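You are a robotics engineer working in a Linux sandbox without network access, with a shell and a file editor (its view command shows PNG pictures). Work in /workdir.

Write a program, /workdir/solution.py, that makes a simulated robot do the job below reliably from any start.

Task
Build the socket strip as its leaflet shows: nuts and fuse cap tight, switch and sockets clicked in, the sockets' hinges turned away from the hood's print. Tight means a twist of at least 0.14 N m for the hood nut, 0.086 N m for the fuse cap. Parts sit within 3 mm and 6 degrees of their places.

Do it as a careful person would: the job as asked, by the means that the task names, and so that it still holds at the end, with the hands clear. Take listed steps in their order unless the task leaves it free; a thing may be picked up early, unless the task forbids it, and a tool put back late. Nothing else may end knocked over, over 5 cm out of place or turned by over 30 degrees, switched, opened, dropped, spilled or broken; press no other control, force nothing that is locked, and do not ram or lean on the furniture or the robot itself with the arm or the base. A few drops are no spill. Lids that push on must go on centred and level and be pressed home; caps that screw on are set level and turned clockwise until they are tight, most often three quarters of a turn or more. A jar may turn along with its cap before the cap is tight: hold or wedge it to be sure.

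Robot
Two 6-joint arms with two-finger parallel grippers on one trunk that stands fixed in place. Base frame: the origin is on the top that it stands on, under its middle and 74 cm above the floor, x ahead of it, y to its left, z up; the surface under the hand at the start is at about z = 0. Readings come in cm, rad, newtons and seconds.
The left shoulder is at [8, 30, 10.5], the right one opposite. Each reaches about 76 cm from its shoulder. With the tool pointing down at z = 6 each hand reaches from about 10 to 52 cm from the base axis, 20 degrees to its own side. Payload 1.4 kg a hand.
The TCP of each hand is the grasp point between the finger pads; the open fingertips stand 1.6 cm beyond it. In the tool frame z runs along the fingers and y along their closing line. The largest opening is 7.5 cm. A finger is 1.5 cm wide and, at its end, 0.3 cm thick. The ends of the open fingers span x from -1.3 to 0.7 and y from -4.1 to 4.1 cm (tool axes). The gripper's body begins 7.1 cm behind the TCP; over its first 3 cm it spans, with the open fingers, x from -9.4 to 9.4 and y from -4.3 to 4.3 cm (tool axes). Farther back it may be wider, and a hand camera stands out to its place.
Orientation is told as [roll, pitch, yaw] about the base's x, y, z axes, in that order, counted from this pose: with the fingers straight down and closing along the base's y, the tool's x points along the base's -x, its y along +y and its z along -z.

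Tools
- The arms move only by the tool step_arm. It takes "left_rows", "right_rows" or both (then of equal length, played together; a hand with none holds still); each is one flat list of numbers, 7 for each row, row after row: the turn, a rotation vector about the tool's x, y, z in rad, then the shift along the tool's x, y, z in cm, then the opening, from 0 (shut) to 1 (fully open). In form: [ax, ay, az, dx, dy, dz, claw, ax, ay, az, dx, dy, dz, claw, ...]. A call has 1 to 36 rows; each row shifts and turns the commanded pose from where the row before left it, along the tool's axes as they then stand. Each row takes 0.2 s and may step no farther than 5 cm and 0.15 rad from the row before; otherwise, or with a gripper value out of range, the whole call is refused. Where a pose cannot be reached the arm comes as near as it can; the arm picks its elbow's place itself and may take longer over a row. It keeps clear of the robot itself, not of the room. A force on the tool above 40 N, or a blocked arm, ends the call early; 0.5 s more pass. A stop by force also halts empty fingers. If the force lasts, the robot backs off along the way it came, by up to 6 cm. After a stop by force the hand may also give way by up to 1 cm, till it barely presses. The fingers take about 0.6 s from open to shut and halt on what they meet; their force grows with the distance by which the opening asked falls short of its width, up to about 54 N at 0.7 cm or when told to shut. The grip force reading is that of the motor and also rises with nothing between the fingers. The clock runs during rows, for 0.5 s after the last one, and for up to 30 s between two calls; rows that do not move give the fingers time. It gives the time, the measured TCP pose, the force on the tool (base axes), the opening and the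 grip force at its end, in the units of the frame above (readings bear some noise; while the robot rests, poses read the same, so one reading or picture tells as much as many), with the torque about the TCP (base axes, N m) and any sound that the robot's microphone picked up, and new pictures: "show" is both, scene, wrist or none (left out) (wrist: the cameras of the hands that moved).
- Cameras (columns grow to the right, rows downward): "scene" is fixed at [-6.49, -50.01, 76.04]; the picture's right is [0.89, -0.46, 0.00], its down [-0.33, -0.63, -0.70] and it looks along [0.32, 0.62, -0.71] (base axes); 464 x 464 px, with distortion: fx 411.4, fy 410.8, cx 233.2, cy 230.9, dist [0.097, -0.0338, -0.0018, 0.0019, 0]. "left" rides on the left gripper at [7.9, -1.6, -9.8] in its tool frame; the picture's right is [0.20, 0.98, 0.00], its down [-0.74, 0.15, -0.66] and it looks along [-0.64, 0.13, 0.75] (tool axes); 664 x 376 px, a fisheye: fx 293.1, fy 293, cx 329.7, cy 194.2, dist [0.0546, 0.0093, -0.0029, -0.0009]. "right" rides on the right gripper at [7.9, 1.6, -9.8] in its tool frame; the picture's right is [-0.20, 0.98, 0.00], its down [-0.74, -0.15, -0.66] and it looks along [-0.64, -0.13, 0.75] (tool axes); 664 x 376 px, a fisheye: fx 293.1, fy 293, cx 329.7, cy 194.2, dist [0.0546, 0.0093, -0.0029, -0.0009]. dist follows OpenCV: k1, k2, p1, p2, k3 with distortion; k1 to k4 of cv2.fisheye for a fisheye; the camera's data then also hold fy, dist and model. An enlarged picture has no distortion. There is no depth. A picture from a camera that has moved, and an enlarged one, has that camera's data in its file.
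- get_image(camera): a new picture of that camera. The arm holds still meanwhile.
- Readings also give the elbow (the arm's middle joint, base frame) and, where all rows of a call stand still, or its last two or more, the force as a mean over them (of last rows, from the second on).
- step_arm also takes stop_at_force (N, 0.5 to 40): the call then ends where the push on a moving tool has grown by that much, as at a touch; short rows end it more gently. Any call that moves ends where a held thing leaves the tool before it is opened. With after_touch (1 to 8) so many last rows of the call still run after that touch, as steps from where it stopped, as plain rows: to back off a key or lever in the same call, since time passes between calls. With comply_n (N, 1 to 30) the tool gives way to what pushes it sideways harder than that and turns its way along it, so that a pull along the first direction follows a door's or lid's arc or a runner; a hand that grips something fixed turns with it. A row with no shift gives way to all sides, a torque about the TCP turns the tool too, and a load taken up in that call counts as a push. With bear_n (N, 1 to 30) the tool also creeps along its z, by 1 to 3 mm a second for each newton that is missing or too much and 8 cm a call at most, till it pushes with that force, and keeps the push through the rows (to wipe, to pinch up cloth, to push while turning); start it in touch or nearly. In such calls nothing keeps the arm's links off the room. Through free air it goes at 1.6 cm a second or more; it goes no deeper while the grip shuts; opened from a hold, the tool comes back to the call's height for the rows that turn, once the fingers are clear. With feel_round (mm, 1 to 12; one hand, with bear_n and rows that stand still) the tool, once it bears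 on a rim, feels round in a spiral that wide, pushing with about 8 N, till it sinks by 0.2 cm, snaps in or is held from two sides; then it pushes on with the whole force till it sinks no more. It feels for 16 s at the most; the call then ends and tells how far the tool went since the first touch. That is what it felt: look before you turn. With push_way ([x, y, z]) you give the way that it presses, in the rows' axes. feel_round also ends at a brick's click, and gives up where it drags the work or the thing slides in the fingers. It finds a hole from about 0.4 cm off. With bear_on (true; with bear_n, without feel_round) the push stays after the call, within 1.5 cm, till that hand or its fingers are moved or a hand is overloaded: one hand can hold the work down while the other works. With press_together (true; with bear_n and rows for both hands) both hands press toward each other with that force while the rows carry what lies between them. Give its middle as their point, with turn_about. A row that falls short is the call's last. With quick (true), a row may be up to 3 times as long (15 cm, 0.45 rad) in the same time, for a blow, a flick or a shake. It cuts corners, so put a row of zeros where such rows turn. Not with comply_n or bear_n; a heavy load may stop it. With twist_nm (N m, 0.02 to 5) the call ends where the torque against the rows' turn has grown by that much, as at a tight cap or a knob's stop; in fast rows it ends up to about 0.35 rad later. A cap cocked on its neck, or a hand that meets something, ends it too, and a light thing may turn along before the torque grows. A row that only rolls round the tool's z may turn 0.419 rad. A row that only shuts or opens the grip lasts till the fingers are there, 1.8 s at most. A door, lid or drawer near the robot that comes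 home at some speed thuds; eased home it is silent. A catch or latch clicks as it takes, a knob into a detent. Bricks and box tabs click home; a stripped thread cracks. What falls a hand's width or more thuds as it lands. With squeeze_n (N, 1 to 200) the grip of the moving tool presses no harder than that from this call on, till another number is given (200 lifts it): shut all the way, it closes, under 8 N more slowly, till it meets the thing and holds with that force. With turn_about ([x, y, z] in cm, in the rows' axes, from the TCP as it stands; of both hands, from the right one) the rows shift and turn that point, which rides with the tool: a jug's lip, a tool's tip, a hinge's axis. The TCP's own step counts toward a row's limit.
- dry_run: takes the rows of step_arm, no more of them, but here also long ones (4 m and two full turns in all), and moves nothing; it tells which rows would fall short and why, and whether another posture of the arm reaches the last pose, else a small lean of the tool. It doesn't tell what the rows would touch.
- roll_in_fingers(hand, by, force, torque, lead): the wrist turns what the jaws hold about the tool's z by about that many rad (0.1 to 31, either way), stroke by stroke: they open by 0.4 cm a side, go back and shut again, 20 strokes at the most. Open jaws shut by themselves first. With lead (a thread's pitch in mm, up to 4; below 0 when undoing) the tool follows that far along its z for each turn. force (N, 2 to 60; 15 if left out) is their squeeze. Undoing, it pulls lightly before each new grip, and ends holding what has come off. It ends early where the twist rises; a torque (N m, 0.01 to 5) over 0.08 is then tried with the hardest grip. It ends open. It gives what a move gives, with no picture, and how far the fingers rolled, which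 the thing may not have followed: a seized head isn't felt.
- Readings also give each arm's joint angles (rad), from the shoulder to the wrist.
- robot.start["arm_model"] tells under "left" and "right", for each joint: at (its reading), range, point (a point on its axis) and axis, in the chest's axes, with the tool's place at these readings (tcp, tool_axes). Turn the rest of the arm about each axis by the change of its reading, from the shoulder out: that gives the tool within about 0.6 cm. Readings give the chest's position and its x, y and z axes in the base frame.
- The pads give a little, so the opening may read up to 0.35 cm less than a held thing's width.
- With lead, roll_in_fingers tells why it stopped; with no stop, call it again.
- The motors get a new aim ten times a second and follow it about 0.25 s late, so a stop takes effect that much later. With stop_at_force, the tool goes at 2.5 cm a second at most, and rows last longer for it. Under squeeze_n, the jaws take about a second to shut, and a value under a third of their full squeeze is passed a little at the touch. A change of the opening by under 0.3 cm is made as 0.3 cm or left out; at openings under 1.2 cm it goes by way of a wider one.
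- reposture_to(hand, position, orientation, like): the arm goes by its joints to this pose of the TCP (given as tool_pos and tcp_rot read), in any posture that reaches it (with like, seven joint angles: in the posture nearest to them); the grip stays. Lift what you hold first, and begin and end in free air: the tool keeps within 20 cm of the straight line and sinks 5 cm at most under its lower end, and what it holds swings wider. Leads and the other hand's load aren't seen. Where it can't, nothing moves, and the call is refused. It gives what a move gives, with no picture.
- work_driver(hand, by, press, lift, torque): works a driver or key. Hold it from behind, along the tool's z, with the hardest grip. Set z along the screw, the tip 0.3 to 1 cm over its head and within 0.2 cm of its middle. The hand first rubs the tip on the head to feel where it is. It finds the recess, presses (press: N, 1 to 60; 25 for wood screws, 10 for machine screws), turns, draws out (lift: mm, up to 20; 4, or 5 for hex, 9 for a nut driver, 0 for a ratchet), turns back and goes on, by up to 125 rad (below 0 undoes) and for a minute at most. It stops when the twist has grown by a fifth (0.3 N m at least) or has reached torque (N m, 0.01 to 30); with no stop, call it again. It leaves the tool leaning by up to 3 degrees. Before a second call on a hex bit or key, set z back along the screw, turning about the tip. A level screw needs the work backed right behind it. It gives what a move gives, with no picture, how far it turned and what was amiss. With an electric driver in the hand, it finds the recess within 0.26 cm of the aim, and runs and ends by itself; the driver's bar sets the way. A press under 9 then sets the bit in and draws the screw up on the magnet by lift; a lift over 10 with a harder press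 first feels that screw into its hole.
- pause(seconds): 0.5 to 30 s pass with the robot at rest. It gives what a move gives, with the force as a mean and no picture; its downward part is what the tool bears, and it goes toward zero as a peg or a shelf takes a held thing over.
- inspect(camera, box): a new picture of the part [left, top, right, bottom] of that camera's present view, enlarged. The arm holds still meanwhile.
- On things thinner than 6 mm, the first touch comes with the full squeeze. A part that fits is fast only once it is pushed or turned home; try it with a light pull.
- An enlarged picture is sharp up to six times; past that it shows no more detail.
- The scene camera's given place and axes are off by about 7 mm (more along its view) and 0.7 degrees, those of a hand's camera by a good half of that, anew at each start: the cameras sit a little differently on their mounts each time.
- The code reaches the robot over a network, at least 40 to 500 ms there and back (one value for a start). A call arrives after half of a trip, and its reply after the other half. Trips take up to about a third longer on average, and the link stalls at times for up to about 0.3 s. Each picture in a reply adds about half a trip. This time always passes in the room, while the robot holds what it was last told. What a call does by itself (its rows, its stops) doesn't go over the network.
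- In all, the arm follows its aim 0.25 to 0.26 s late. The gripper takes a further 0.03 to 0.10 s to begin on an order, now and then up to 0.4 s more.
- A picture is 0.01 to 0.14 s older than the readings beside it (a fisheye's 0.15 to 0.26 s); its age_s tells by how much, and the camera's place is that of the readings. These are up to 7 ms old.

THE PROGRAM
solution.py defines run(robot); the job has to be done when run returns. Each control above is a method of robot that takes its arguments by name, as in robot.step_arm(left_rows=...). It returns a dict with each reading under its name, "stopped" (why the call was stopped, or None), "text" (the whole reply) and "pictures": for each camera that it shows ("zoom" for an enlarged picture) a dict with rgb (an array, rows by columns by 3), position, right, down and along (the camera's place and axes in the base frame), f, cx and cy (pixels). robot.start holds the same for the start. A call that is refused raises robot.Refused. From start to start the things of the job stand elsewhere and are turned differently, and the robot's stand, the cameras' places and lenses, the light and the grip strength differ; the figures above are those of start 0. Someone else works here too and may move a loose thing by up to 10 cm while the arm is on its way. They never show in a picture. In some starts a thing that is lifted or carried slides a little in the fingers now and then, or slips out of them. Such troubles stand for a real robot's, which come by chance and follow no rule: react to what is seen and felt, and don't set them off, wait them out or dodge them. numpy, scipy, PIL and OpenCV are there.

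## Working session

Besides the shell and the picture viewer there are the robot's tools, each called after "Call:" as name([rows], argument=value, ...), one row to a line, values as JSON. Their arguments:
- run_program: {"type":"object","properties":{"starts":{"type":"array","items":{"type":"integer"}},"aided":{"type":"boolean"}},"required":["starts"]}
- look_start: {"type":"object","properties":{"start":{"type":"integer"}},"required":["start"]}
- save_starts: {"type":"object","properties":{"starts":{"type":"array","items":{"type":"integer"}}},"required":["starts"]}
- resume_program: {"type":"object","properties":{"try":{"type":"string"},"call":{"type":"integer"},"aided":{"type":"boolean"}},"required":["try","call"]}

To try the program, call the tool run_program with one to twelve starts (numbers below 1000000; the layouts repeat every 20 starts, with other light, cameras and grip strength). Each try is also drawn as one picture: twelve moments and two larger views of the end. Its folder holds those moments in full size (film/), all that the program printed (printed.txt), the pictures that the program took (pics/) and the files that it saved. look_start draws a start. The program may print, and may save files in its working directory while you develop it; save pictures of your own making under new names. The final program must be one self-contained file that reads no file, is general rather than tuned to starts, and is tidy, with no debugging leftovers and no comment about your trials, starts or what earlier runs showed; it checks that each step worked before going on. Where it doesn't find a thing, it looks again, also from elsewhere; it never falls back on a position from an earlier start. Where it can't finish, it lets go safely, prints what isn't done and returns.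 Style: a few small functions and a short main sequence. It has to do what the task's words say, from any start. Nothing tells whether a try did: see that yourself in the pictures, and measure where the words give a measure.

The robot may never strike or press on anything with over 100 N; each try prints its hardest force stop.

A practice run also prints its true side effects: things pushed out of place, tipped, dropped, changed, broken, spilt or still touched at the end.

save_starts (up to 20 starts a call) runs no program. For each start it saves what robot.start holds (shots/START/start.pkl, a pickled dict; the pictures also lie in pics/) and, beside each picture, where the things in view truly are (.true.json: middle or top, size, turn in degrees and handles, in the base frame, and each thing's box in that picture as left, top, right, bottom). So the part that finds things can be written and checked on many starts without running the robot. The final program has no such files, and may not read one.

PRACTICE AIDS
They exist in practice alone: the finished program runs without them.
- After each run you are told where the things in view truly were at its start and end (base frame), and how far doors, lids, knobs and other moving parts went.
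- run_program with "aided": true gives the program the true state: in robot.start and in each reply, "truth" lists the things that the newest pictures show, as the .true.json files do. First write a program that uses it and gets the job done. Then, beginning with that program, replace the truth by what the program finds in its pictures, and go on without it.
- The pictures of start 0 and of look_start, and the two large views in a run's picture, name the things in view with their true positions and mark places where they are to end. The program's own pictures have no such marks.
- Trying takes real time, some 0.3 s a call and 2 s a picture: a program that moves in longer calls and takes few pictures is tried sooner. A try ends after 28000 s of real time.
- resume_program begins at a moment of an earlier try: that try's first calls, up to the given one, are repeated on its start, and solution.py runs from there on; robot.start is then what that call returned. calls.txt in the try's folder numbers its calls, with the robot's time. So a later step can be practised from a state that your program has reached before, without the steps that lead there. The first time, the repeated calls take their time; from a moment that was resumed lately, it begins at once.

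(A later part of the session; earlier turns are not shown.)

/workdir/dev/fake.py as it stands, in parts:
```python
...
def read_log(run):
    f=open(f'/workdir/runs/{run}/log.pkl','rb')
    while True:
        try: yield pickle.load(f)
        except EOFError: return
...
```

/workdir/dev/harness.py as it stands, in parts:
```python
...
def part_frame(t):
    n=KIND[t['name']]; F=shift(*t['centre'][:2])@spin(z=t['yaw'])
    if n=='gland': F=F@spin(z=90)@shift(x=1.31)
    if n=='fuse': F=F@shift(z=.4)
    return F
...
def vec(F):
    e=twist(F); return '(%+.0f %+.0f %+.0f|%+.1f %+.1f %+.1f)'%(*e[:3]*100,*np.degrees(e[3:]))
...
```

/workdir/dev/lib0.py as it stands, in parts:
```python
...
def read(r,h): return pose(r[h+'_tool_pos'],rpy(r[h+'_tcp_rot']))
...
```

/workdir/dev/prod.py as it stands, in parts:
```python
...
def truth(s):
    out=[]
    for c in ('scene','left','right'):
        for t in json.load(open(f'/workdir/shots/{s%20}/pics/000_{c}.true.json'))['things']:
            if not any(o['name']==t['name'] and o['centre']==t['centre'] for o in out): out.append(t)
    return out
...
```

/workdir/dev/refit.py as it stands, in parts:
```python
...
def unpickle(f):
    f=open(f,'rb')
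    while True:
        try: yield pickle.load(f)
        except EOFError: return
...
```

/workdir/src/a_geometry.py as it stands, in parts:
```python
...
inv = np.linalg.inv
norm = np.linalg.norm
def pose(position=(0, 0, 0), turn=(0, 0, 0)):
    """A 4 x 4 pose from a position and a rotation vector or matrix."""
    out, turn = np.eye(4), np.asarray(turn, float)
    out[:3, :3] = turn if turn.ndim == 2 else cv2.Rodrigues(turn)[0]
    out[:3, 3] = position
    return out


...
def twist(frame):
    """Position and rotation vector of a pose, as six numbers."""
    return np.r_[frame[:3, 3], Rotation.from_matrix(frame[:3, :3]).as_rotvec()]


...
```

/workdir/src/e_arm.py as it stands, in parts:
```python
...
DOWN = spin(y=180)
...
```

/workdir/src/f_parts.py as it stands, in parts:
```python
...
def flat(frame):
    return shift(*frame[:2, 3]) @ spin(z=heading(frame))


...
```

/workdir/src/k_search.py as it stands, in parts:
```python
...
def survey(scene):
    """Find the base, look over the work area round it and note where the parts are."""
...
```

View /tmp/a.png

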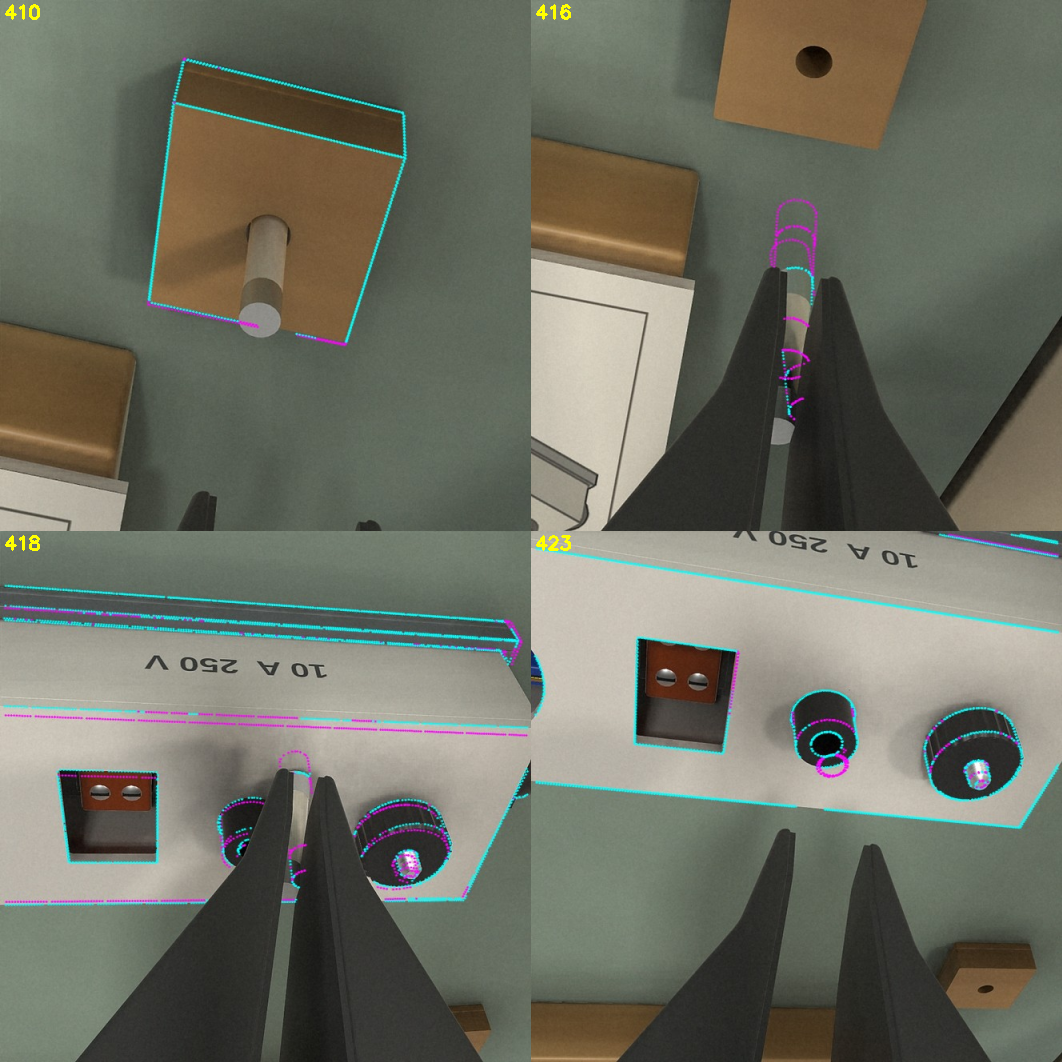

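```bash
cd /workdir && export OMP_NUM_THREADS=1 && cat > /tmp/h.py <<'E'
exec(open('/workdir/dev/refit.py').read())
DRAW=False
for run in sorted(glob.glob('/workdir/runs/040_*')):
    run=run.split('/')[-1]; n=int(run.split('start')[1]); seen=set()
    W=[flat(part_frame(t)) for t in truth(n) if t['name']=='cartridge fuse'][0]
    if not os.path.exists(f'/workdir/runs/{run}/fits.pkl'): continue
    R=list(unpickle(f'/workdir/runs/{run}/fits.pkl'))
    for r in R:
        if r['name']=='holder' and 'confirm' in r['why'] and r['n'] not in seen:
            seen.add(r['n']); f=[x for x in R if x['name']=='fuse' and x['n']>r['n']][:2]
            print(n,r['n'],'q%.2f'%r['q'],'prior-true',(r['prior']-W)[:3,3].round(2),'fit-true',(r['frame']-W)[:3,3].round(2),'eye',(r['eye'][:3,3]-r['frame'][:3,3]).round(1),'| fuse',[('%.2f'%x['q'],twist(inv(x['prior'])@x['frame'])[:3].round(2)) for x in f[:1]])
E
python3 /tmp/h.py; grep -n "^\[40[7-9]\]\|^\[41[0-3]\]" runs/040_start202/trace.txt | cut -c1-220; grep "grip off" -B1 runs/040_*/res.txt | grep -A1 "pick fuse" | grep "grip off"
```

```text
202 410 q0.71 prior-true [-0.23  0.36  0.  ] fit-true [-0.98  0.2  -0.71] eye [-9.3 -1.4 16.7] | fuse [('0.07', array([ 0.2 , -0.04,  0.06]))]
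203 403 q0.71 prior-true [-0.3   0.04  0.  ] fit-true [-0.35  0.2   0.18] eye [-4.3  6.5 16. ] | fuse [('0.66', array([-0.03,  0.02,  0.12]))]
206 397 q0.71 prior-true [-0.17 -0.16  0.  ] fit-true [ 0.13 -0.1   0.11] eye [ 0.6  7.6 14.9] | fuse [('0.67', array([-0.01,  0.14,  0.11]))]
210 409 q0.55 prior-true [-0.69 -0.19  0.  ] fit-true [ 0.13  0.01 -0.04] eye [ 2.8 -6.7 16.3] | fuse [('0.55', array([0.01, 0.  , 0.01]))]
211 484 q0.68 prior-true [ 0.03 -0.13  0.  ] fit-true [ 0.19 -0.01  0.13] eye [-1.9  8.4 15.5] | fuse [('0.61', array([ 0.02,  0.02, -0.01]))]
214 413 q0.69 prior-true [-0.09 -0.11  0.  ] fit-true [ 0.03 -0.22  0.01] eye [-2.8  8.1 15.9] | fuse [('0.64', array([-0.01,  0.07,  0.01]))]
216 399 q0.74 prior-true [-0.06  0.17  0.  ] fit-true [-0.1   0.17  0.23] eye [ 0.3 -8.9 16. ] | fuse [('0.62', array([-0.  , -0.03,  0.09]))]
217 372 q0.64 prior-true [-0.1  -0.06  0.  ] fit-true [-0.03  0.25  0.09] eye [ 4.1 -7.2 14.6] | fuse [('0.53', array([ 0.01, -0.06,  0.02]))]
218 391 q0.61 prior-true [-0.15  0.14  0.  ] fit-true [0.07 0.16 0.04] eye [-0.9  7.9 15.5] | fuse [('0.61', array([0.09, 0.16, 0.11]))]
620:[407] step_arm {'right_rows': 18} t 971.7 [27.0, -34.94, 20.9] F [2.1, 0.8, 3.1] w 3.37 
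621:[408] dry_run {'left_rows': 14} t None None F None w None every row is in reach
622:[409] step_arm {'left_rows': 12} t 975.0 [50.71, 35.13, 7.47] F [3.3, 1.4, 2.6] w 2.0 
623:[410]   fit holder q=0.71 n=279 d=[-0.75 -0.14 -0.71] [1.3 0.8 0.2]
624:[410]   spot holder q=0.70 n=279 (49.7 35.0 -0.7|2)
625:[410]   fit holder q=0.71 n=279 d=[-0.75 -0.14 -0.71] [1.3 0.8 0.2]
626:[410]   fit holder q=0.64 n=279 d=[-0.75 -0.17 -0.66] [ 0.1  0.2 -0.2]
627:[410] RES pick fuse (49.8 35.0 0.4|2) left cost 3.0 yaw 0 tilt 10 lean 0 to (33.7 24.2 5.0|-2)
628:[411] step_arm {'left_rows': 2} t 976.4 [49.12, 34.49, 3.42] F [5.4, 0.9, -0.2] w 2.0 
629:[412] step_arm {'left_rows': 9} t 978.9 [49.45, 34.41, 3.62] F [-2.3, -0.2, -0.4] w 2.0 
630:[413] step_arm {'left_rows': 1, 'squeeze_n': 15} t 981.0 [49.44, 34.45, 3.63] F [2.2, 0.3, 1.0] w 0.5 
runs/040_start202/res.txt:[416 985s]    grip off (+80 -3 +36|-8.2 +0.8 +0.5) w 0.5
runs/040_start203/res.txt:[409 1114s]    grip off (-4 +2 +29|+0.9 +0.4 +0.0) w 0.53
runs/040_start206/res.txt:[404 1030s]    grip off (-1 +12 +14|+0.4 -0.2 -0.1) w 0.49
runs/040_start210/res.txt:[415 1107s]    grip off (+4 +2 -2|+0.4 -0.2 -0.0) w 0.53
runs/040_start211/res.txt:[489 1213s]    grip off (+8 +2 +25|-0.2 -0.3 +0.0) w 0.5
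runs/040_start214/res.txt:[419 1042s]    grip off (-1 +4 +4|+0.2 -0.2 +0.0) w 0.5
runs/040_start216/res.txt:[404 994s]    grip off (-0 +1 +14|+0.4 +0.2 -0.0) w 0.51
runs/040_start217/res.txt:[379 1073s]    grip off (+1 -4 -2|+0.0 -0.2 +0.0) w 0.51
runs/040_start218/res.txt:[397 997s]    grip off (+9 +17 +21|+0.6 -0.3 -0.0) w 0.5
```

```bash
cd /workdir && export OMP_NUM_THREADS=1 && cat > /tmp/h.py <<'E'
exec(open('/workdir/dev/survey.py').read())
def cam(d): return pose(d['position'],Rotation.from_matrix(np.transpose([d[k] for k in('right','down','along')])).as_matrix())
def tool(r,h): return pose(r[h+'_tool_pos'],Rotation.from_euler('xyz',r[h+'_tcp_rot']).as_matrix())@DOWN
for run in sorted(glob.glob('/workdir/runs/040_*')):
    run=run.split('/')[-1]; log=read_log(run); st=next(log); M={h:inv(tool(st,h))@cam(st['pictures'][h]) for h in('left','right')}; last=st; out=[]; D=[]
    for n,nm,k,r in log:
        if isinstance(r,str): continue
        if 'left_tool_pos' in r: last=r
        if nm=='inspect':
            h=k['camera']; z=r['pictures']['zoom']; d=twist(inv(tool(last,h))@cam(z)@inv(M[h])); D.append(norm(d[:3]))
            if norm(d[:3])>.12 or norm(d[3:])>.008: out.append('%d %s'%(n,vec(inv(tool(last,h))@cam(z)@inv(M[h]))))
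    print(run,len(D),'median %.3f'%np.median(D),out)
print({k:v for k,v in z.items() if k!='rgb'}, r.keys())
E
python3 /tmp/h.py
```

```text
040_start202 75 median 0.101 ['15 (-8 +10 +1|-0.0 -0.0 -0.0)', '26 (-12 +8 +1|-0.0 -0.0 -0.0)', '29 (-9 +9 +0|+0.0 -0.0 +0.0)', '32 (-9 +9 +3|-0.0 -0.1 -0.1)', '40 (-16 +12 -4|-0.1 -0.1 -0.0)', '43 (-18 +9 +0|-0.0 -0.1 +0.0)', '46 (-18 +6 -1|+0.1 -0.1 -0.0)', '49 (-20 +6 -4|-0.0 +0.0 +0.0)', '52 (-24 +3 -5|-0.0 -0.0 +0.0)', '76 (-12 -10 +1|-0.0 -0.1 -0.0)', '86 (-10 -8 -0|-0.0 -0.0 -0.1)', '110 (-11 -7 +3|+0.0 -0.0 -0.1)', '120 (-9 -14 +1|-0.1 -0.1 -0.0)', '140 (-12 -9 -2|-0.0 -0.0 +0.0)', '144 (-7 +10 -2|-0.0 -0.0 -0.0)', '149 (-7 +12 -2|+0.1 -0.1 -0.0)', '151 (-7 -12 -0|+0.0 -0.1 -0.0)', '163 (-14 -11 -1|-0.1 +0.0 -0.0)', '167 (-13 -6 -3|+0.0 -0.0 -0.0)', '169 (-9 +10 -0|+0.0 -0.1 +0.0)', '172 (-12 +12 -2|+0.0 -0.0 -0.0)', '176 (-12 +9 -2|+0.1 -0.1 -0.1)', '179 (-8 +11 +3|-0.0 -0.1 +0.0)', '184 (-10 +10 -0|+0.1 -0.1 -0.0)', '186 (-10 -10 -1|+0.0 -0.1 -0.0)', '218 (-21 -3 -1|-0.0 -0.1 -0.1)', '224 (-18 -5 +1|+0.0 -0.1 +0.0)', '226 (-8 -10 -2|+0.0 -0.1 +0.0)', '232 (-9 -8 -0|-0.0 -0.1 +0.0)', '257 (-15 -10 -0|+0.0 -0.0 +0.0)', '282 (-12 -11 -0|+0.0 +0.0 +0.0)', '297 (-14 -9 +1|+0.0 -0.1 -0.0)', '418 (+29 +1 +21|-0.1 +0.6 +0.1)', '426 (-23 -6 -2|-0.0 -0.0 +0.0)']
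040_start203 107 median 0.177 ['26 (+17 -12 +2|+0.0 +0.0 -0.1)', '29 (+12 -12 +2|+0.1 +0.1 -0.0)', '40 (+19 -11 -3|+0.0 +0.1 -0.0)', '43 (+21 -12 +5|-0.0 +0.1 -0.0)', '46 (+25 -8 -0|+0.1 +0.0 -0.2)', '49 (+27 -5 +2|-0.0 +0.1 -0.0)', '52 (+24 -1 +2|+0.1 +0.0 -0.1)', '55 (+27 -7 +2|+0.1 +0.1 -0.0)', '56 (+27 -7 +2|+0.1 +0.1 -0.0)', '76 (+12 +13 -4|+0.1 +0.1 -0.1)', '86 (+15 +16 +2|+0.0 +0.0 -0.1)', '96 (+15 +13 +3|+0.1 +0.0 -0.1)', '106 (+15 +16 -0|-0.1 +0.1 -0.0)', '117 (+12 +16 -0|+0.0 +0.0 -0.1)', '127 (+15 +19 -4|+0.1 +0.1 -0.1)', '131 (+5 +13 +1|+0.1 +0.0 -0.1)', '142 (+24 -9 +0|+0.1 -0.0 -0.0)', '148 (+23 -8 +2|+0.1 +0.1 -0.0)', '156 (+21 -10 +0|+0.1 +0.1 -0.1)', '162 (+25 -11 -0|-0.0 +0.1 -0.1)', '164 (+13 +18 -1|+0.0 +0.1 -0.1)', '167 (+12 +17 +1|+0.0 +0.1 -0.2)', '173 (+14 +17 +1|-0.1 +0.1 -0.0)', '183 (+14 +16 -2|-0.0 +0.1 -0.0)', '186 (+15 +14 -2|-0.1 +0.1 -0.1)', '190 (+14 +20 -2|+0.0 +0.0 -0.1)', '193 (+9 +15 +0|-0.0 +0.1 -0.0)', '198 (+11 +18 -1|+0.0 +0.1 -0.1)', '200 (+13 +17 -0|-0.0 +0.1 -0.1)', '221 (+18 -13 -1|+0.0 -0.0 -0.0)', '227 (+18 -14 -3|+0.0 +0.0 -0.0)', '252 (+16 +17 -1|+0.0 +0.0 -0.1)', '277 (+19 +17 -2|+0.0 +0.1 -0.1)', '292 (+9 +16 -1|-0.0 +0.0 -0.1)', '304 (+25 +13 +1|-0.0 +0.1 -0.0)', '309 (+26 +13 -0|+0.0 +0.1 -0.1)', '311 (+11 -13 -2|+0.0 +0.1 -0.1)', '313 (+9 -10 -1|+0.0 +0.0 -0.0)', '320 (+11 -12 -1|-0.0 +0.0 +0.0)', '345 (+27 +15 +0|-0.0 +0.0 -0.0)', '370 (+19 +17 +0|+0.1 +0.1 -0.0)', '391 (+10 -14 -0|+0.0 +0.0 -0.1)', '403 (+6 +14 -2|-0.0 +0.0 -0.1)', '409 (+7 +16 -2|-0.1 +0.1 -0.1)', '411 (+13 +16 -1|+0.0 +0.0 -0.1)', '413 (+12 +13 -1|+0.1 +0.1 -0.0)', '420 (+9 +19 +0|-0.0 +0.0 -0.1)', '429 (+11 +17 +1|+0.0 +0.0 -0.1)', '432 (+6 +14 -1|-0.0 +0.1 -0.0)', '436 (+8 +13 -2|+0.1 +0.0 -0.1)', '438 (+14 +18 -4|+0.0 +0.1 -0.0)', '440 (+14 +17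 -1|-0.0 +0.1 -0.1)', '446 (+12 +17 -3|-0.1 +0.1 -0.1)', '473 (+17 +17 -1|-0.1 +0.0 -0.0)', '483 (+8 +19 -1|+0.0 +0.1 -0.0)', '495 (+10 +16 -0|-0.0 +0.1 -0.1)', '500 (+10 +13 -3|-0.0 +0.0 -0.1)', '502 (+12 +13 -0|+0.1 +0.1 -0.1)', '505 (+12 +17 -4|-0.1 +0.0 -0.1)', '509 (+13 +18 -1|-0.0 +0.0 -0.1)', '515 (+10 +15 -2|+0.1 +0.1 -0.0)', '517 (+10 +18 -3|+0.0 +0.0 -0.1)', '540 (+20 +15 -1|+0.0 +0.1 -0.1)', '544 (+21 +19 -2|-0.0 +0.0 -0.1)', '565 (+20 +15 -0|+0.0 +0.1 -0.0)', '570 (+18 +16 -2|+0.1 +0.1 -0.1)', '606 (+9 +4 +8|-0.0 +0.1 -0.0)']
040_start206 106 median 0.120 ['9 (+12 -8 +6|-0.0 +0.1 +0.1)', '28 (+14 +15 +7|-0.0 +0.1 -0.0)', '31 (+16 +16 +3|+0.0 +0.1 +0.0)', '42 (+10 -7 +3|+0.1 +0.1 +0.0)', '45 (+12 -6 +5|+0.1 +0.2 +0.0)', '48 (+17 +3 +5|+0.0 +0.1 -0.0)', '51 (+15 +5 +8|-0.0 +0.1 +0.1)', '54 (+15 +4 +7|-0.0 +0.2 +0.0)', '77 (+11 +17 +8|-0.0 +0.1 -0.1)', '87 (+12 +15 +6|+0.0 +0.2 +0.0)', '91 (+14 -5 +4|+0.0 +0.1 +0.0)', '95 (+12 -5 +5|+0.1 +0.1 -0.0)', '97 (+5 +15 +6|-0.0 +0.1 -0.1)', '107 (+4 +20 +2|-0.1 +0.0 -0.0)', '117 (+1 +15 -0|+0.0 +0.1 +0.0)', '127 (+3 +19 +1|-0.1 +0.1 +0.0)', '135 (+5 +18 +6|-0.0 +0.1 +0.0)', '145 (+4 +19 +5|-0.0 +0.1 -0.0)', '148 (+2 +20 +2|-0.1 +0.1 -0.0)', '154 (+4 +16 +3|-0.0 +0.1 +0.0)', '184 (+2 +19 +2|-0.1 +0.1 -0.0)', '189 (+0 +19 +4|-0.1 +0.0 -0.0)', '191 (+2 +17 +3|-0.0 +0.1 +0.0)', '219 (+16 -6 +3|+0.0 +0.1 -0.0)', '221 (+15 -2 +2|+0.0 +0.1 +0.0)', '227 (+17 -7 +3|+0.1 +0.2 +0.1)', '252 (+8 +15 +4|-0.1 +0.1 +0.0)', '277 (+9 +16 -0|-0.0 +0.1 +0.1)', '292 (+4 +18 +0|-0.0 +0.1 +0.0)', '397 (+6 +20 +7|-0.0 +0.1 +0.2)', '404 (+9 +19 +1|-0.0 +0.1 -0.0)', '406 (+11 -1 +8|+0.0 +0.1 -0.1)', '408 (+16 -1 +5|+0.1 +0.0 +0.1)', '414 (+17 -5 +1|+0.1 +0.1 +0.0)', '418 (+18 +13 +13|+0.1 +0.1 +0.0)', '422 (+15 +15 +4|-0.1 +0.2 +0.0)', '425 (+17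 -3 +4|+0.1 +0.1 +0.0)', '427 (+14 -4 +6|+0.1 +0.1 +0.1)', '432 (+11 -4 +7|+0.1 +0.1 -0.0)', '457 (+11 +18 +4|-0.0 +0.2 +0.0)', '472 (+14 -4 +3|+0.1 +0.1 +0.0)', '484 (+14 +14 +2|-0.0 +0.1 -0.0)', '489 (+12 +21 +4|-0.0 +0.1 -0.0)', '491 (+4 +17 +5|-0.0 +0.1 +0.1)', '494 (+5 +17 +2|-0.1 +0.2 +0.0)', '499 (+3 +18 -0|-0.1 +0.0 +0.0)', '505 (+5 +19 +2|-0.1 +0.0 -0.0)', '507 (+2 +18 +1|-0.1 +0.1 +0.0)', '552 (+16 +17 +3|-0.0 +0.1 +0.1)', '556 (+18 +16 +2|-0.0 +0.2 +0.1)', '583 (+18 +10 +4|-0.0 +0.2 +0.0)', '589 (+20 +13 +4|-0.0 +0.2 +0.1)', '594 (+17 +17 +6|+0.0 +0.2 -0.0)']
040_start209 64 median 0.136 ['9 (+9 -8 -1|-0.1 -0.1 +0.1)', '12 (+18 -3 +5|+0.1 -0.1 +0.0)', '18 (+9 -9 +2|-0.0 -0.1 +0.1)', '21 (+10 -10 +2|+0.0 -0.1 -0.0)', '24 (+16 -5 +3|+0.0 -0.1 -0.0)', '27 (+10 -9 +1|-0.0 -0.1 +0.0)', '36 (-4 +16 +1|-0.1 -0.0 +0.0)', '39 (+4 +17 -0|+0.1 -0.0 -0.0)', '42 (-4 +21 +0|+0.1 -0.0 +0.0)', '45 (-5 +13 -2|+0.0 -0.0 -0.0)', '51 (+3 +19 +1|-0.0 -0.0 +0.1)', '52 (+2 +19 -0|-0.0 -0.0 +0.1)', '55 (+17 -5 +3|+0.1 -0.1 +0.0)', '56 (+16 -4 +3|+0.1 -0.1 +0.0)', '65 (+15 -5 +0|-0.0 -0.1 -0.0)', '69 (+17 -8 +0|+0.1 -0.2 +0.0)', '71 (+8 +18 +2|+0.0 -0.0 -0.0)', '81 (+6 +15 -1|+0.0 -0.0 -0.0)', '85 (+10 -9 -1|-0.1 -0.1 +0.0)', '90 (+12 -6 -1|+0.0 -0.2 -0.1)', '92 (+11 -6 +0|+0.1 -0.1 +0.1)', '102 (+13 -9 +2|+0.1 -0.1 -0.0)', '113 (+11 -4 -0|-0.0 -0.1 +0.0)', '123 (+12 -8 -0|+0.0 -0.1 -0.0)', '127 (+20 -3 -1|+0.1 -0.1 -0.1)', '132 (+25 -2 -1|+0.0 -0.1 +0.0)', '144 (-0 +13 +2|+0.0 -0.0 +0.0)', '146 (+11 -9 +1|+0.0 -0.2 -0.0)', '149 (+12 -8 +2|+0.0 -0.1 +0.0)', '155 (+14 -8 -2|-0.1 -0.1 -0.0)', '204 (+12 -8 -1|-0.0 -0.1 +0.0)', '211 (+11 -9 -1|+0.0 -0.1 +0.0)', '214 (+8 +17 +2|+0.1 -0.0 +0.0)', '219 (+7 +19 +3|+0.0 -0.0 -0.0)', '221 (+7 +14 +4|+0.0 +0.0 +0.0)', '246 (+1 +12 +3|+0.0 -0.0 -0.0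)', '248 (+2 +14 +1|+0.0 -0.1 +0.0)', '254 (+3 +15 +2|+0.0 +0.0 +0.0)', '279 (+0 +16 +3|+0.0 +0.0 +0.0)', '304 (+5 +18 -1|+0.1 +0.0 -0.0)', '319 (-0 +12 +1|-0.1 +0.0 -0.0)']
040_start210 106 median 0.114 ['9 (-10 -12 -4|+0.1 -0.1 -0.0)', '13 (-6 -11 -1|+0.2 -0.2 -0.0)', '28 (+7 -22 +4|+0.1 -0.1 -0.1)', '31 (+8 -28 -1|+0.1 -0.1 +0.0)', '42 (-11 -9 -4|-0.0 -0.1 -0.0)', '45 (-11 -17 -2|-0.0 -0.1 -0.1)', '48 (-9 -19 -5|+0.0 -0.1 -0.0)', '51 (-9 -21 -5|+0.0 -0.2 -0.0)', '57 (+14 -11 +3|+0.1 -0.0 -0.1)', '58 (+14 -10 +2|+0.1 -0.0 -0.1)', '61 (+12 -15 +2|+0.1 -0.1 +0.0)', '62 (+12 -15 +2|+0.1 -0.1 +0.0)', '78 (+17 -6 -0|+0.1 +0.0 -0.0)', '88 (+14 -6 +3|+0.1 +0.1 -0.0)', '99 (+15 -4 -0|+0.1 -0.0 -0.0)', '109 (+16 -6 -1|+0.1 +0.1 +0.0)', '119 (+12 -7 -1|+0.1 +0.0 -0.0)', '129 (+17 -8 +1|+0.0 -0.0 +0.0)', '133 (+15 -6 +1|+0.0 +0.0 -0.1)', '139 (+14 -7 -2|+0.1 -0.0 -0.1)', '141 (+15 -6 +0|+0.1 +0.0 -0.1)', '144 (+17 -8 -0|+0.0 +0.0 +0.0)', '161 (+15 -7 +3|+0.1 +0.0 +0.0)', '164 (+17 -5 +1|+0.1 -0.1 -0.1)', '168 (+20 -10 +1|+0.1 -0.0 -0.0)', '171 (-5 -12 -0|+0.0 -0.1 -0.1)', '193 (+11 -18 +5|+0.2 -0.1 +0.0)', '199 (+11 -15 -4|+0.1 -0.1 +0.0)', '201 (+16 -6 +2|+0.1 -0.0 +0.0)', '232 (+12 -8 +0|+0.0 +0.1 -0.0)', '238 (+14 -7 -1|+0.1 +0.1 +0.0)', '263 (+15 -15 -1|+0.1 +0.0 -0.1)', '288 (+14 -13 +0|+0.0 +0.0 +0.0)', '409 (-6 -17 -2|+0.1 -0.1 -0.1)', '415 (-5 -19 -1|-0.0 -0.0 -0.0)', '417 (+16 -11 -2|+0.2 -0.1 -0.0)', '423 (+15 -14 -1|+0.1 -0.1 -0.0)', '426 (+11 -19 +1|+0.1 -0.1 -0.0)', '432 (+14 -19 +2|+0.1 -0.0 -0.1)', '434 (+14 -13 +2|+0.1 -0.0 +0.0)', '436 (+15 -10 -0|+0.1 -0.1 +0.0)', '443 (+14 -12 +2|+0.1 -0.1 -0.0)', '468 (+14 -17 -1|+0.1 -0.1 -0.0)', '478 (+17 -7 -1|+0.0 +0.0 -0.0)', '490 (+16 -11 +2|+0.1 -0.0 -0.0)', '495 (+13 -12 +0|+0.1 -0.0 -0.1)', '497 (+14 -7 -0|+0.1 +0.0 -0.1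)', '500 (+18 -4 +1|+0.1 -0.1 -0.0)', '510 (+10 -8 +3|+0.1 +0.0 -0.0)', '512 (+15 -3 -1|+0.1 +0.0 -0.0)', '559 (+9 -22 -1|+0.1 -0.1 +0.0)', '564 (+11 -20 +1|+0.1 -0.1 -0.1)']
040_start211 107 median 0.174 ['9 (+9 -8 +3|+0.0 +0.0 +0.1)', '26 (+22 +9 +4|-0.1 -0.0 -0.0)', '29 (+23 +11 +5|-0.1 +0.1 +0.1)', '32 (+22 +0 +6|-0.1 +0.1 +0.0)', '35 (+20 +14 +2|-0.1 -0.0 -0.0)', '38 (+19 +17 +4|-0.1 -0.0 -0.0)', '41 (+15 +14 +1|-0.2 +0.0 -0.0)', '44 (+10 +14 +1|-0.1 -0.1 +0.1)', '47 (+4 +14 -0|-0.1 -0.0 +0.0)', '50 (+3 +13 -2|-0.1 +0.0 +0.0)', '53 (+22 -3 +6|-0.0 +0.1 +0.1)', '54 (+21 -4 +6|-0.0 +0.1 +0.1)', '74 (+15 +12 +5|-0.0 +0.1 +0.1)', '84 (+12 +14 -1|-0.1 +0.0 -0.0)', '92 (+11 +14 +0|-0.1 +0.0 +0.1)', '100 (+10 +15 -0|-0.0 -0.0 +0.1)', '110 (+14 +15 +7|+0.0 -0.0 +0.0)', '120 (+10 +13 -1|-0.1 -0.0 +0.0)', '128 (+10 +18 -1|-0.1 -0.1 +0.1)', '136 (+9 +15 +1|-0.1 -0.1 -0.0)', '144 (+12 +14 +2|-0.1 -0.0 +0.1)', '168 (+2 +12 -2|-0.1 -0.1 +0.0)', '176 (+10 +12 -0|-0.1 -0.1 -0.0)', '181 (+11 +15 +1|-0.1 -0.0 -0.0)', '183 (+8 +15 +3|-0.1 -0.0 -0.0)', '193 (+11 +16 -2|-0.0 -0.0 +0.1)', '217 (+19 -11 +6|-0.0 +0.1 +0.0)', '220 (+16 -13 -0|+0.0 +0.0 +0.0)', '223 (+21 -11 +3|+0.0 -0.0 +0.0)', '226 (+18 -7 +3|+0.0 +0.0 +0.0)', '232 (+20 -12 -1|-0.0 +0.0 -0.0)', '241 (+8 +12 +4|-0.1 -0.0 +0.0)', '244 (+10 +14 -1|-0.1 +0.0 -0.0)', '248 (+12 +14 +1|-0.1 -0.0 -0.0)', '251 (+8 +16 -0|-0.1 +0.0 +0.0)', '254 (+21 +14 -0|-0.1 +0.0 +0.1)', '260 (+5 +13 +1|-0.1 -0.0 +0.1)', '265 (+9 +16 -0|-0.1 -0.0 +0.1)', '267 (+8 +16 +0|-0.1 -0.1 +0.0)', '301 (+18 -12 -0|+0.0 +0.0 +0.0)', '303 (+16 -10 +3|-0.0 +0.1 +0.0)', '309 (+19 -11 -0|-0.0 +0.0 +0.1)', '336 (+16 +15 +3|-0.1 -0.0 -0.0)', '362 (+21 +18 +2|-0.1 -0.0 +0.1)', '396 (+0 -15 +10|+0.2 -0.1 -0.0)', '484 (+9 +14 +1|-0.1 -0.0 +0.1)', '489 (+7 +18 +2|-0.1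 -0.1 +0.1)', '491 (+20 -12 +2|-0.0 +0.0 +0.1)', '493 (+22 -6 +1|+0.0 +0.1 +0.1)', '502 (+21 -11 +2|-0.0 -0.0 +0.1)', '506 (+19 +15 -1|-0.1 +0.0 +0.1)', '510 (+25 +13 -1|-0.2 -0.0 +0.0)', '513 (+15 -13 +1|-0.0 -0.0 +0.0)', '515 (+18 -11 -0|-0.0 +0.0 -0.0)', '521 (+21 -8 +1|-0.0 +0.0 +0.0)', '546 (+17 +17 +1|-0.1 +0.0 +0.1)', '561 (+19 -12 +2|-0.0 -0.0 +0.0)', '573 (+7 +12 +3|+0.0 -0.0 +0.1)', '576 (+23 +9 +16|+0.0 +0.1 -0.1)', '582 (+8 +11 +3|-0.1 -0.0 +0.0)', '597 (+19 -10 +1|+0.0 +0.0 +0.1)', '600 (+18 -6 +1|-0.0 +0.1 +0.0)', '605 (+16 -12 -7|-0.1 +0.0 +0.0)', '616 (+24 -9 +4|+0.0 +0.1 +0.1)', '629 (+17 -7 +0|+0.0 +0.1 +0.0)', '643 (+21 -7 +3|-0.0 +0.1 +0.1)', '654 (+18 -11 +4|+0.1 +0.0 -0.0)']
040_start213 54 median 0.170 ['9 (-14 +8 -1|-0.1 +0.0 -0.1)', '18 (-14 +4 -2|-0.1 +0.0 +0.0)', '21 (-18 -18 -6|-0.1 -0.1 -0.1)', '24 (-8 -22 +0|-0.0 -0.2 -0.0)', '27 (-7 -21 -1|-0.1 -0.2 -0.0)', '30 (-4 -20 +1|-0.0 -0.2 -0.1)', '33 (+1 -15 +2|+0.1 -0.1 -0.0)', '36 (-4 -17 +2|-0.0 -0.1 -0.0)', '39 (-6 -21 -2|-0.1 -0.1 -0.1)', '43 (-24 -12 -6|-0.2 -0.1 -0.1)', '46 (-25 -11 -6|-0.2 -0.1 -0.0)', '49 (-23 -14 +0|-0.1 -0.2 -0.0)', '52 (-13 +6 -2|-0.0 +0.1 -0.0)', '53 (-12 +5 -2|-0.0 +0.1 -0.0)', '56 (-21 +2 -2|-0.1 +0.0 -0.0)', '57 (-22 +2 -2|-0.1 +0.0 -0.0)', '60 (-23 -1 -4|-0.1 -0.1 -0.0)', '61 (-23 -1 -4|-0.1 -0.1 -0.0)', '71 (+0 -18 -1|+0.0 -0.0 -0.0)', '81 (-2 -18 -1|-0.1 -0.2 -0.1)', '85 (-10 +6 +2|-0.1 -0.1 -0.0)', '91 (-1 -21 -1|+0.0 -0.1 +0.0)', '101 (-2 -17 -1|+0.0 -0.1 -0.0)', '105 (+2 -17 +2|-0.0 -0.1 -0.1)', '110 (+2 -15 -6|-0.0 -0.1 -0.0)', '112 (-1 -19 -2|-0.0 -0.2 -0.0)', '122 (-0 -17 -0|-0.0 -0.2 +0.0)', '148 (-5 -22 -3|+0.1 -0.1 -0.0)', '151 (+1 -20 +4|-0.0 -0.1 -0.1)', '166 (-4 -16 -2|+0.0 -0.1 -0.0)', '169 (-16 +6 +3|-0.1 -0.0 -0.0)', '174 (-18 +3 +0|-0.1 -0.0 +0.0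)', '189 (-1 -19 -1|+0.0 -0.2 -0.0)', '192 (-4 -21 -2|+0.0 -0.2 -0.1)', '198 (+0 -17 -3|+0.0 -0.1 -0.0)', '200 (+3 -18 -0|-0.0 -0.0 -0.0)']
040_start214 109 median 0.169 ['9 (+13 -1 +1|-0.1 +0.0 -0.0)', '28 (+7 +24 +1|-0.2 -0.2 +0.0)', '31 (+6 +27 +3|-0.1 -0.2 +0.1)', '34 (+17 +18 +6|-0.2 -0.1 -0.0)', '37 (+5 +25 +1|-0.2 -0.2 +0.1)', '40 (+6 +27 -2|-0.1 -0.1 -0.0)', '43 (+4 +28 +1|-0.1 -0.2 +0.1)', '46 (-6 +21 -2|-0.1 -0.2 +0.1)', '49 (-11 +19 -3|-0.0 -0.1 +0.1)', '52 (-14 +13 -6|-0.0 -0.1 +0.1)', '55 (-5 +26 -5|-0.1 -0.2 +0.1)', '56 (-5 +27 -5|-0.1 -0.2 +0.1)', '94 (-11 +6 -0|-0.1 -0.0 +0.0)', '96 (-4 +22 -1|-0.0 -0.1 +0.1)', '106 (-5 +21 -1|-0.1 -0.1 +0.1)', '110 (-8 +20 +2|-0.1 -0.1 +0.1)', '114 (-4 +24 +0|-0.1 -0.1 +0.1)', '116 (-5 +20 -1|-0.0 -0.1 +0.0)', '126 (+1 +16 +5|+0.1 -0.1 +0.1)', '137 (-2 +21 +6|-0.0 -0.0 +0.0)', '147 (-5 +22 -1|-0.1 -0.2 +0.1)', '151 (+17 +1 +2|-0.2 -0.0 +0.0)', '156 (+17 +1 +3|-0.2 +0.0 +0.0)', '158 (-7 +18 +0|-0.1 -0.1 +0.0)', '161 (-4 +24 +2|-0.0 -0.1 +0.1)', '167 (-4 +21 -2|-0.0 -0.2 +0.0)', '177 (-6 +22 -2|+0.0 -0.1 +0.0)', '180 (-6 +21 -1|-0.1 -0.1 +0.0)', '184 (-8 +23 -2|-0.1 -0.2 +0.0)', '187 (-7 +17 +0|-0.0 -0.2 +0.1)', '192 (-6 +18 -1|-0.0 -0.1 +0.1)', '194 (-3 +18 -0|-0.0 -0.0 +0.1)', '216 (+18 +2 +0|-0.1 -0.0 +0.1)', '222 (+17 -4 -7|-0.1 -0.0 +0.1)', '249 (+1 +25 -2|-0.1 -0.1 +0.1)', '274 (-1 +25 +1|-0.0 -0.1 +0.0)', '413 (-6 +18 +2|-0.0 -0.1 +0.1)', '419 (-6 +21 +1|-0.0 -0.2 -0.0)', '421 (+18 +3 -1|-0.2 -0.0 -0.0)', '426 (+18 -1 -2|-0.1 -0.0 +0.0)', '429 (-6 +21 -3|-0.0 -0.1 +0.0)', '434 (-4 +21 -3|-0.0 -0.1 -0.0)', '436 (+18 +1 +1|-0.2 -0.0 +0.1)', '438 (+19 -0 +3|-0.1 +0.1 +0.1)', '445 (+19 +2 -0|-0.2 -0.0 +0.0)', '453 (+17 +3 +2|-0.1 -0.1 +0.1)', '478 (+8 +25 -2|-0.1 -0.2 -0.1)', '493 (+20 +2 -1|-0.2 +0.0 +0.0)', '505 (-6 +19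 -0|-0.0 -0.1 +0.1)', '508 (-6 +18 -1|-0.1 -0.1 +0.0)', '512 (-6 +18 -3|-0.0 -0.1 +0.0)', '514 (-9 +21 -1|-0.1 -0.1 +0.0)', '517 (-8 +20 -3|-0.1 -0.1 +0.0)', '522 (-8 +22 -0|-0.1 -0.1 +0.0)', '527 (-5 +21 +0|-0.1 -0.1 +0.0)', '529 (-6 +19 -1|-0.1 -0.1 +0.0)', '552 (+10 +29 -4|-0.2 -0.1 +0.0)', '557 (+10 +26 +3|-0.1 -0.2 +0.1)']
040_start215 26 median 0.085 ['13 (+10 +12 +1|+0.3 -0.2 +0.1)', '30 (+10 -8 -4|+0.0 -0.1 -0.1)', '41 (+15 -2 -0|+0.1 -0.3 +0.0)', '44 (+15 -2 -0|+0.1 -0.2 -0.0)', '47 (+4 +16 -1|+0.2 +0.0 -0.0)', '50 (+1 +13 +1|+0.3 +0.0 -0.0)', '53 (-5 +12 -0|+0.1 +0.1 -0.0)', '56 (+5 +14 +0|+0.3 +0.0 +0.0)', '57 (+5 +14 +0|+0.3 +0.0 +0.0)']
040_start216 112 median 0.121 ['9 (-14 -12 -4|+0.0 +0.1 -0.0)', '20 (-12 -11 -5|+0.1 +0.1 -0.0)', '28 (+8 -25 +3|-0.1 +0.1 -0.1)', '31 (+8 -23 +3|-0.1 +0.1 -0.1)', '42 (-11 -11 -6|+0.1 +0.2 -0.1)', '45 (-13 -19 -5|+0.0 +0.2 -0.0)', '48 (-7 -22 -3|-0.0 +0.1 -0.0)', '51 (-11 -19 -3|+0.0 +0.1 -0.0)', '57 (+14 -8 +1|-0.1 +0.0 -0.1)', '58 (+14 -8 +1|-0.1 +0.0 -0.1)', '80 (+14 -5 +3|-0.2 +0.1 -0.1)', '90 (+16 -10 +2|-0.1 +0.0 -0.1)', '101 (+13 -8 -4|-0.0 +0.0 +0.0)', '111 (+23 -6 -4|-0.0 +0.0 -0.1)', '121 (+18 -10 +0|-0.1 +0.1 -0.0)', '131 (+17 -9 -1|-0.0 +0.0 +0.0)', '135 (-11 -8 +1|+0.1 +0.1 -0.1)', '139 (-11 -8 -1|+0.1 +0.1 -0.1)', '141 (+17 -9 +1|-0.1 +0.0 -0.0)', '144 (+17 -10 -2|-0.1 +0.0 -0.0)', '149 (+17 -8 -2|-0.0 +0.1 -0.0)', '166 (-8 -9 +4|+0.0 +0.1 -0.1)', '172 (-9 -12 -2|+0.0 +0.1 +0.0)', '174 (+17 -11 -2|-0.1 +0.1 +0.0)', '177 (+15 -9 -3|+0.0 -0.0 -0.0)', '181 (+18 -10 -1|-0.1 +0.0 -0.1)', '184 (+16 -13 -1|-0.1 -0.0 -0.1)', '189 (+17 -11 -1|-0.0 +0.0 -0.0)', '191 (+17 -8 -1|-0.1 +0.1 -0.0)', '208 (+12 -20 -2|-0.1 +0.1 -0.1)', '213 (+14 -23 +0|-0.1 +0.1 -0.0)', '222 (+14 -3 -2|-0.1 +0.0 -0.1)', '228 (+15 -5 -2|+0.0 +0.1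 -0.1)', '253 (+18 -18 +2|-0.1 +0.0 -0.1)', '278 (+18 -18 -3|-0.0 +0.0 -0.0)', '293 (+16 -3 -2|+0.0 +0.1 -0.1)', '311 (+12 -3 -3|-0.0 +0.0 -0.1)', '313 (+13 -22 -0|-0.1 +0.1 -0.1)', '315 (+15 -23 -1|-0.0 +0.1 +0.0)', '322 (+21 -20 -4|-0.1 +0.1 -0.1)', '347 (+11 -26 -0|-0.1 +0.1 -0.1)', '372 (+12 -23 -1|-0.1 +0.1 -0.0)', '387 (+18 -10 -3|-0.1 +0.1 -0.1)', '399 (-11 -11 +2|+0.0 +0.2 -0.1)', '404 (-10 -19 +0|+0.1 +0.2 -0.1)', '431 (+16 -21 -0|-0.0 +0.1 -0.1)', '436 (+17 -23 -2|-0.0 +0.0 -0.0)', '440 (-12 -4 -0|+0.0 +0.1 -0.0)', '477 (+18 -18 +1|-0.1 +0.0 -0.1)', '487 (+16 -8 -3|-0.1 +0.0 -0.0)', '499 (+14 +0 +1|-0.1 +0.1 +0.0)', '505 (+19 -4 -1|-0.1 +0.1 -0.1)', '508 (+14 -9 -3|-0.1 +0.1 -0.1)', '513 (+17 -6 -2|+0.0 -0.0 +0.0)', '519 (+17 -7 -3|-0.0 -0.0 -0.1)', '521 (+13 -10 -3|-0.0 -0.0 -0.0)']
040_start217 107 median 0.107 ['21 (-5 -13 -3|-0.2 +0.2 +0.0)', '24 (-0 -17 -1|-0.2 +0.2 -0.0)', '27 (-6 -9 -6|-0.1 +0.1 +0.0)', '35 (-2 -17 +1|-0.2 +0.1 -0.0)', '38 (-4 -14 -3|-0.2 +0.1 -0.0)', '41 (+4 -16 -4|-0.2 +0.1 +0.1)', '57 (+6 -18 -2|-0.3 +0.1 -0.0)', '58 (+5 -18 -2|-0.3 +0.1 +0.0)', '74 (+13 -2 -3|-0.2 -0.1 +0.0)', '106 (+14 -5 -1|-0.2 -0.1 +0.1)', '115 (-6 -11 -0|-0.1 +0.1 +0.0)', '117 (+13 -2 -3|-0.2 -0.1 +0.0)', '127 (+14 -4 -2|-0.2 -0.1 +0.1)', '136 (+12 +1 -4|-0.2 -0.1 +0.0)', '138 (-1 -15 +2|-0.2 +0.1 -0.0)', '147 (+1 -13 +2|-0.2 +0.1 +0.1)', '150 (+13 -4 -2|-0.1 -0.2 +0.1)', '154 (+10 +0 -7|-0.2 -0.2 -0.0)', '159 (-1 -13 +4|-0.2 +0.2 +0.1)', '166 (-2 -14 +2|-0.1 +0.1 +0.1)', '188 (+9 -12 -3|-0.3 -0.1 +0.0)', '193 (+14 -9 -3|-0.3 +0.0 -0.0)', '197 (+13 -4 -4|-0.2 -0.1 -0.1)', '204 (+12 -3 -3|-0.2 -0.1 -0.0)', '229 (+12 -5 -4|-0.2 -0.1 +0.0)', '255 (+13 -4 -5|-0.2 -0.2 +0.0)', '320 (+13 -12 -3|-0.3 -0.0 +0.0)', '345 (+16 -9 -4|-0.3 -0.0 +0.0)', '360 (+13 -4 -3|-0.2 -0.1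 +0.0)', '372 (-1 -16 +0|-0.2 +0.1 -0.0)', '379 (-1 -16 -1|-0.2 +0.1 +0.0)', '381 (+11 -1 -4|-0.2 -0.1 +0.1)', '383 (+14 -3 -1|-0.2 -0.2 -0.0)', '390 (+12 -2 -3|-0.2 -0.1 +0.0)', '400 (+12 -1 -3|-0.2 -0.2 +0.1)', '403 (+13 -13 -3|-0.2 -0.0 -0.0)', '408 (+12 -10 -2|-0.3 -0.0 +0.0)', '410 (+11 -4 -4|-0.2 -0.2 +0.0)', '442 (+14 -4 -4|-0.2 -0.1 +0.0)', '470 (-6 -14 +2|-0.2 +0.1 +0.0)', '473 (-4 -16 +2|-0.2 +0.2 +0.0)', '477 (-2 -13 -2|-0.1 +0.1 +0.1)', '482 (-3 -12 -1|-0.2 +0.1 +0.0)', '484 (-2 -14 -1|-0.2 +0.1 +0.0)', '580 (+15 -5 -6|-0.2 -0.1 +0.1)']
040_start218 109 median 0.111 ['9 (-9 +15 -2|+0.0 +0.0 -0.0)', '26 (-27 +6 -1|+0.1 +0.1 -0.0)', '29 (-25 +7 -4|+0.1 +0.2 -0.0)', '32 (-24 +13 -5|+0.1 +0.1 -0.0)', '40 (-6 +13 -1|+0.1 +0.0 -0.1)', '43 (-13 +12 -3|+0.1 -0.0 +0.0)', '46 (-15 +16 -5|+0.1 +0.1 -0.1)', '49 (-18 +16 -2|+0.1 +0.1 -0.0)', '52 (-20 +14 -2|+0.1 +0.1 -0.1)', '75 (-20 -7 +0|-0.0 +0.2 +0.1)', '85 (-16 -6 +0|-0.1 +0.1 -0.1)', '96 (-19 -6 +1|+0.0 +0.1 -0.0)', '106 (-16 -7 -1|-0.0 +0.2 -0.0)', '112 (-15 -4 -0|-0.0 +0.1 -0.0)', '117 (-13 -5 -1|-0.1 +0.1 -0.0)', '119 (-18 -8 -1|+0.0 +0.1 -0.0)', '129 (-16 -5 -3|-0.0 +0.1 -0.0)', '140 (-17 -6 -1|+0.0 +0.1 -0.0)', '143 (-17 -5 -0|+0.0 +0.1 -0.1)', '146 (-18 -7 -3|+0.0 +0.1 -0.0)', '161 (-20 -4 +1|+0.0 +0.2 +0.1)', '170 (-13 -7 -1|-0.0 +0.1 -0.0)', '172 (-19 -5 -3|+0.0 +0.2 -0.0)', '175 (-17 -2 +0|+0.1 +0.2 -0.0)', '179 (-13 -8 +1|+0.1 +0.2 -0.0)', '182 (-13 -5 -2|+0.0 +0.1 -0.0)', '187 (-15 -3 -6|-0.0 +0.2 +0.0)', '189 (-16 -6 +1|+0.0 +0.1 -0.0)', '207 (-24 +4 -1|-0.0 +0.2 +0.0)', '213 (-23 +3 +0|+0.1 +0.1 -0.0)', '215 (-16 -2 -4|-0.1 +0.1 -0.0)', '221 (-16 -3 +2|+0.0 +0.1 -0.1)', '246 (-23 -1 -0|+0.0 +0.1 +0.1)', '271 (-18 -2 -1|+0.1 +0.2 -0.1)', '391 (-19 -8 -0|+0.1 +0.1 -0.0)', '397 (-15 -3 +1|+0.1 +0.1 +0.1)',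 '399 (-2 +12 -2|+0.1 +0.0 -0.0)', '401 (-5 +13 -3|+0.0 +0.1 -0.1)', '408 (-6 +13 -4|+0.1 +0.1 -0.1)', '417 (-22 -0 -1|-0.0 +0.1 +0.1)', '422 (-22 +4 -1|+0.0 +0.1 -0.1)', '426 (-2 +14 -3|-0.0 +0.1 -0.1)', '456 (-22 -2 -1|+0.0 +0.2 +0.0)', '466 (-19 -7 +0|+0.0 +0.2 -0.0)', '498 (-12 -6 +0|+0.1 +0.0 -0.1)', '500 (-8 +13 -0|+0.1 +0.1 -0.1)', '503 (-6 +17 +1|+0.1 +0.1 -0.0)', '508 (-4 +16 -3|+0.1 +0.1 +0.0)', '514 (-10 +15 -1|+0.1 +0.0 -0.0)', '516 (-8 +17 -3|+0.0 +0.0 -0.0)']
{'position': array([23.7 ,  3.36, 16.13]), 'right': array([0.136, 0.989, 0.064]), 'down': array([ 0.719, -0.143,  0.68 ]), 'along': array([ 0.682, -0.046, -0.73 ]), 'f': 861.5, 'cx': 358.2, 'cy': 490.0, 'age_s': 0.208} dict_keys(['stopped', 'text', 't', 'left_tool_pos', 'left_tcp_rot', 'left_ft_force', 'left_mean force', 'left_ft_torque', 'left_gripper_width', 'left_grip_force', 'left_joint angles', 'left_elbow', 'right_tool_pos', 'right_tcp_rot', 'right_ft_force', 'right_mean force', 'right_ft_torque', 'right_gripper_width', 'right_grip_force', 'right_joint angles', 'right_elbow', "right joints allow a turn about the tool's z of", 'chest position', 'chest axes', 'truth', 'pictures'])
```

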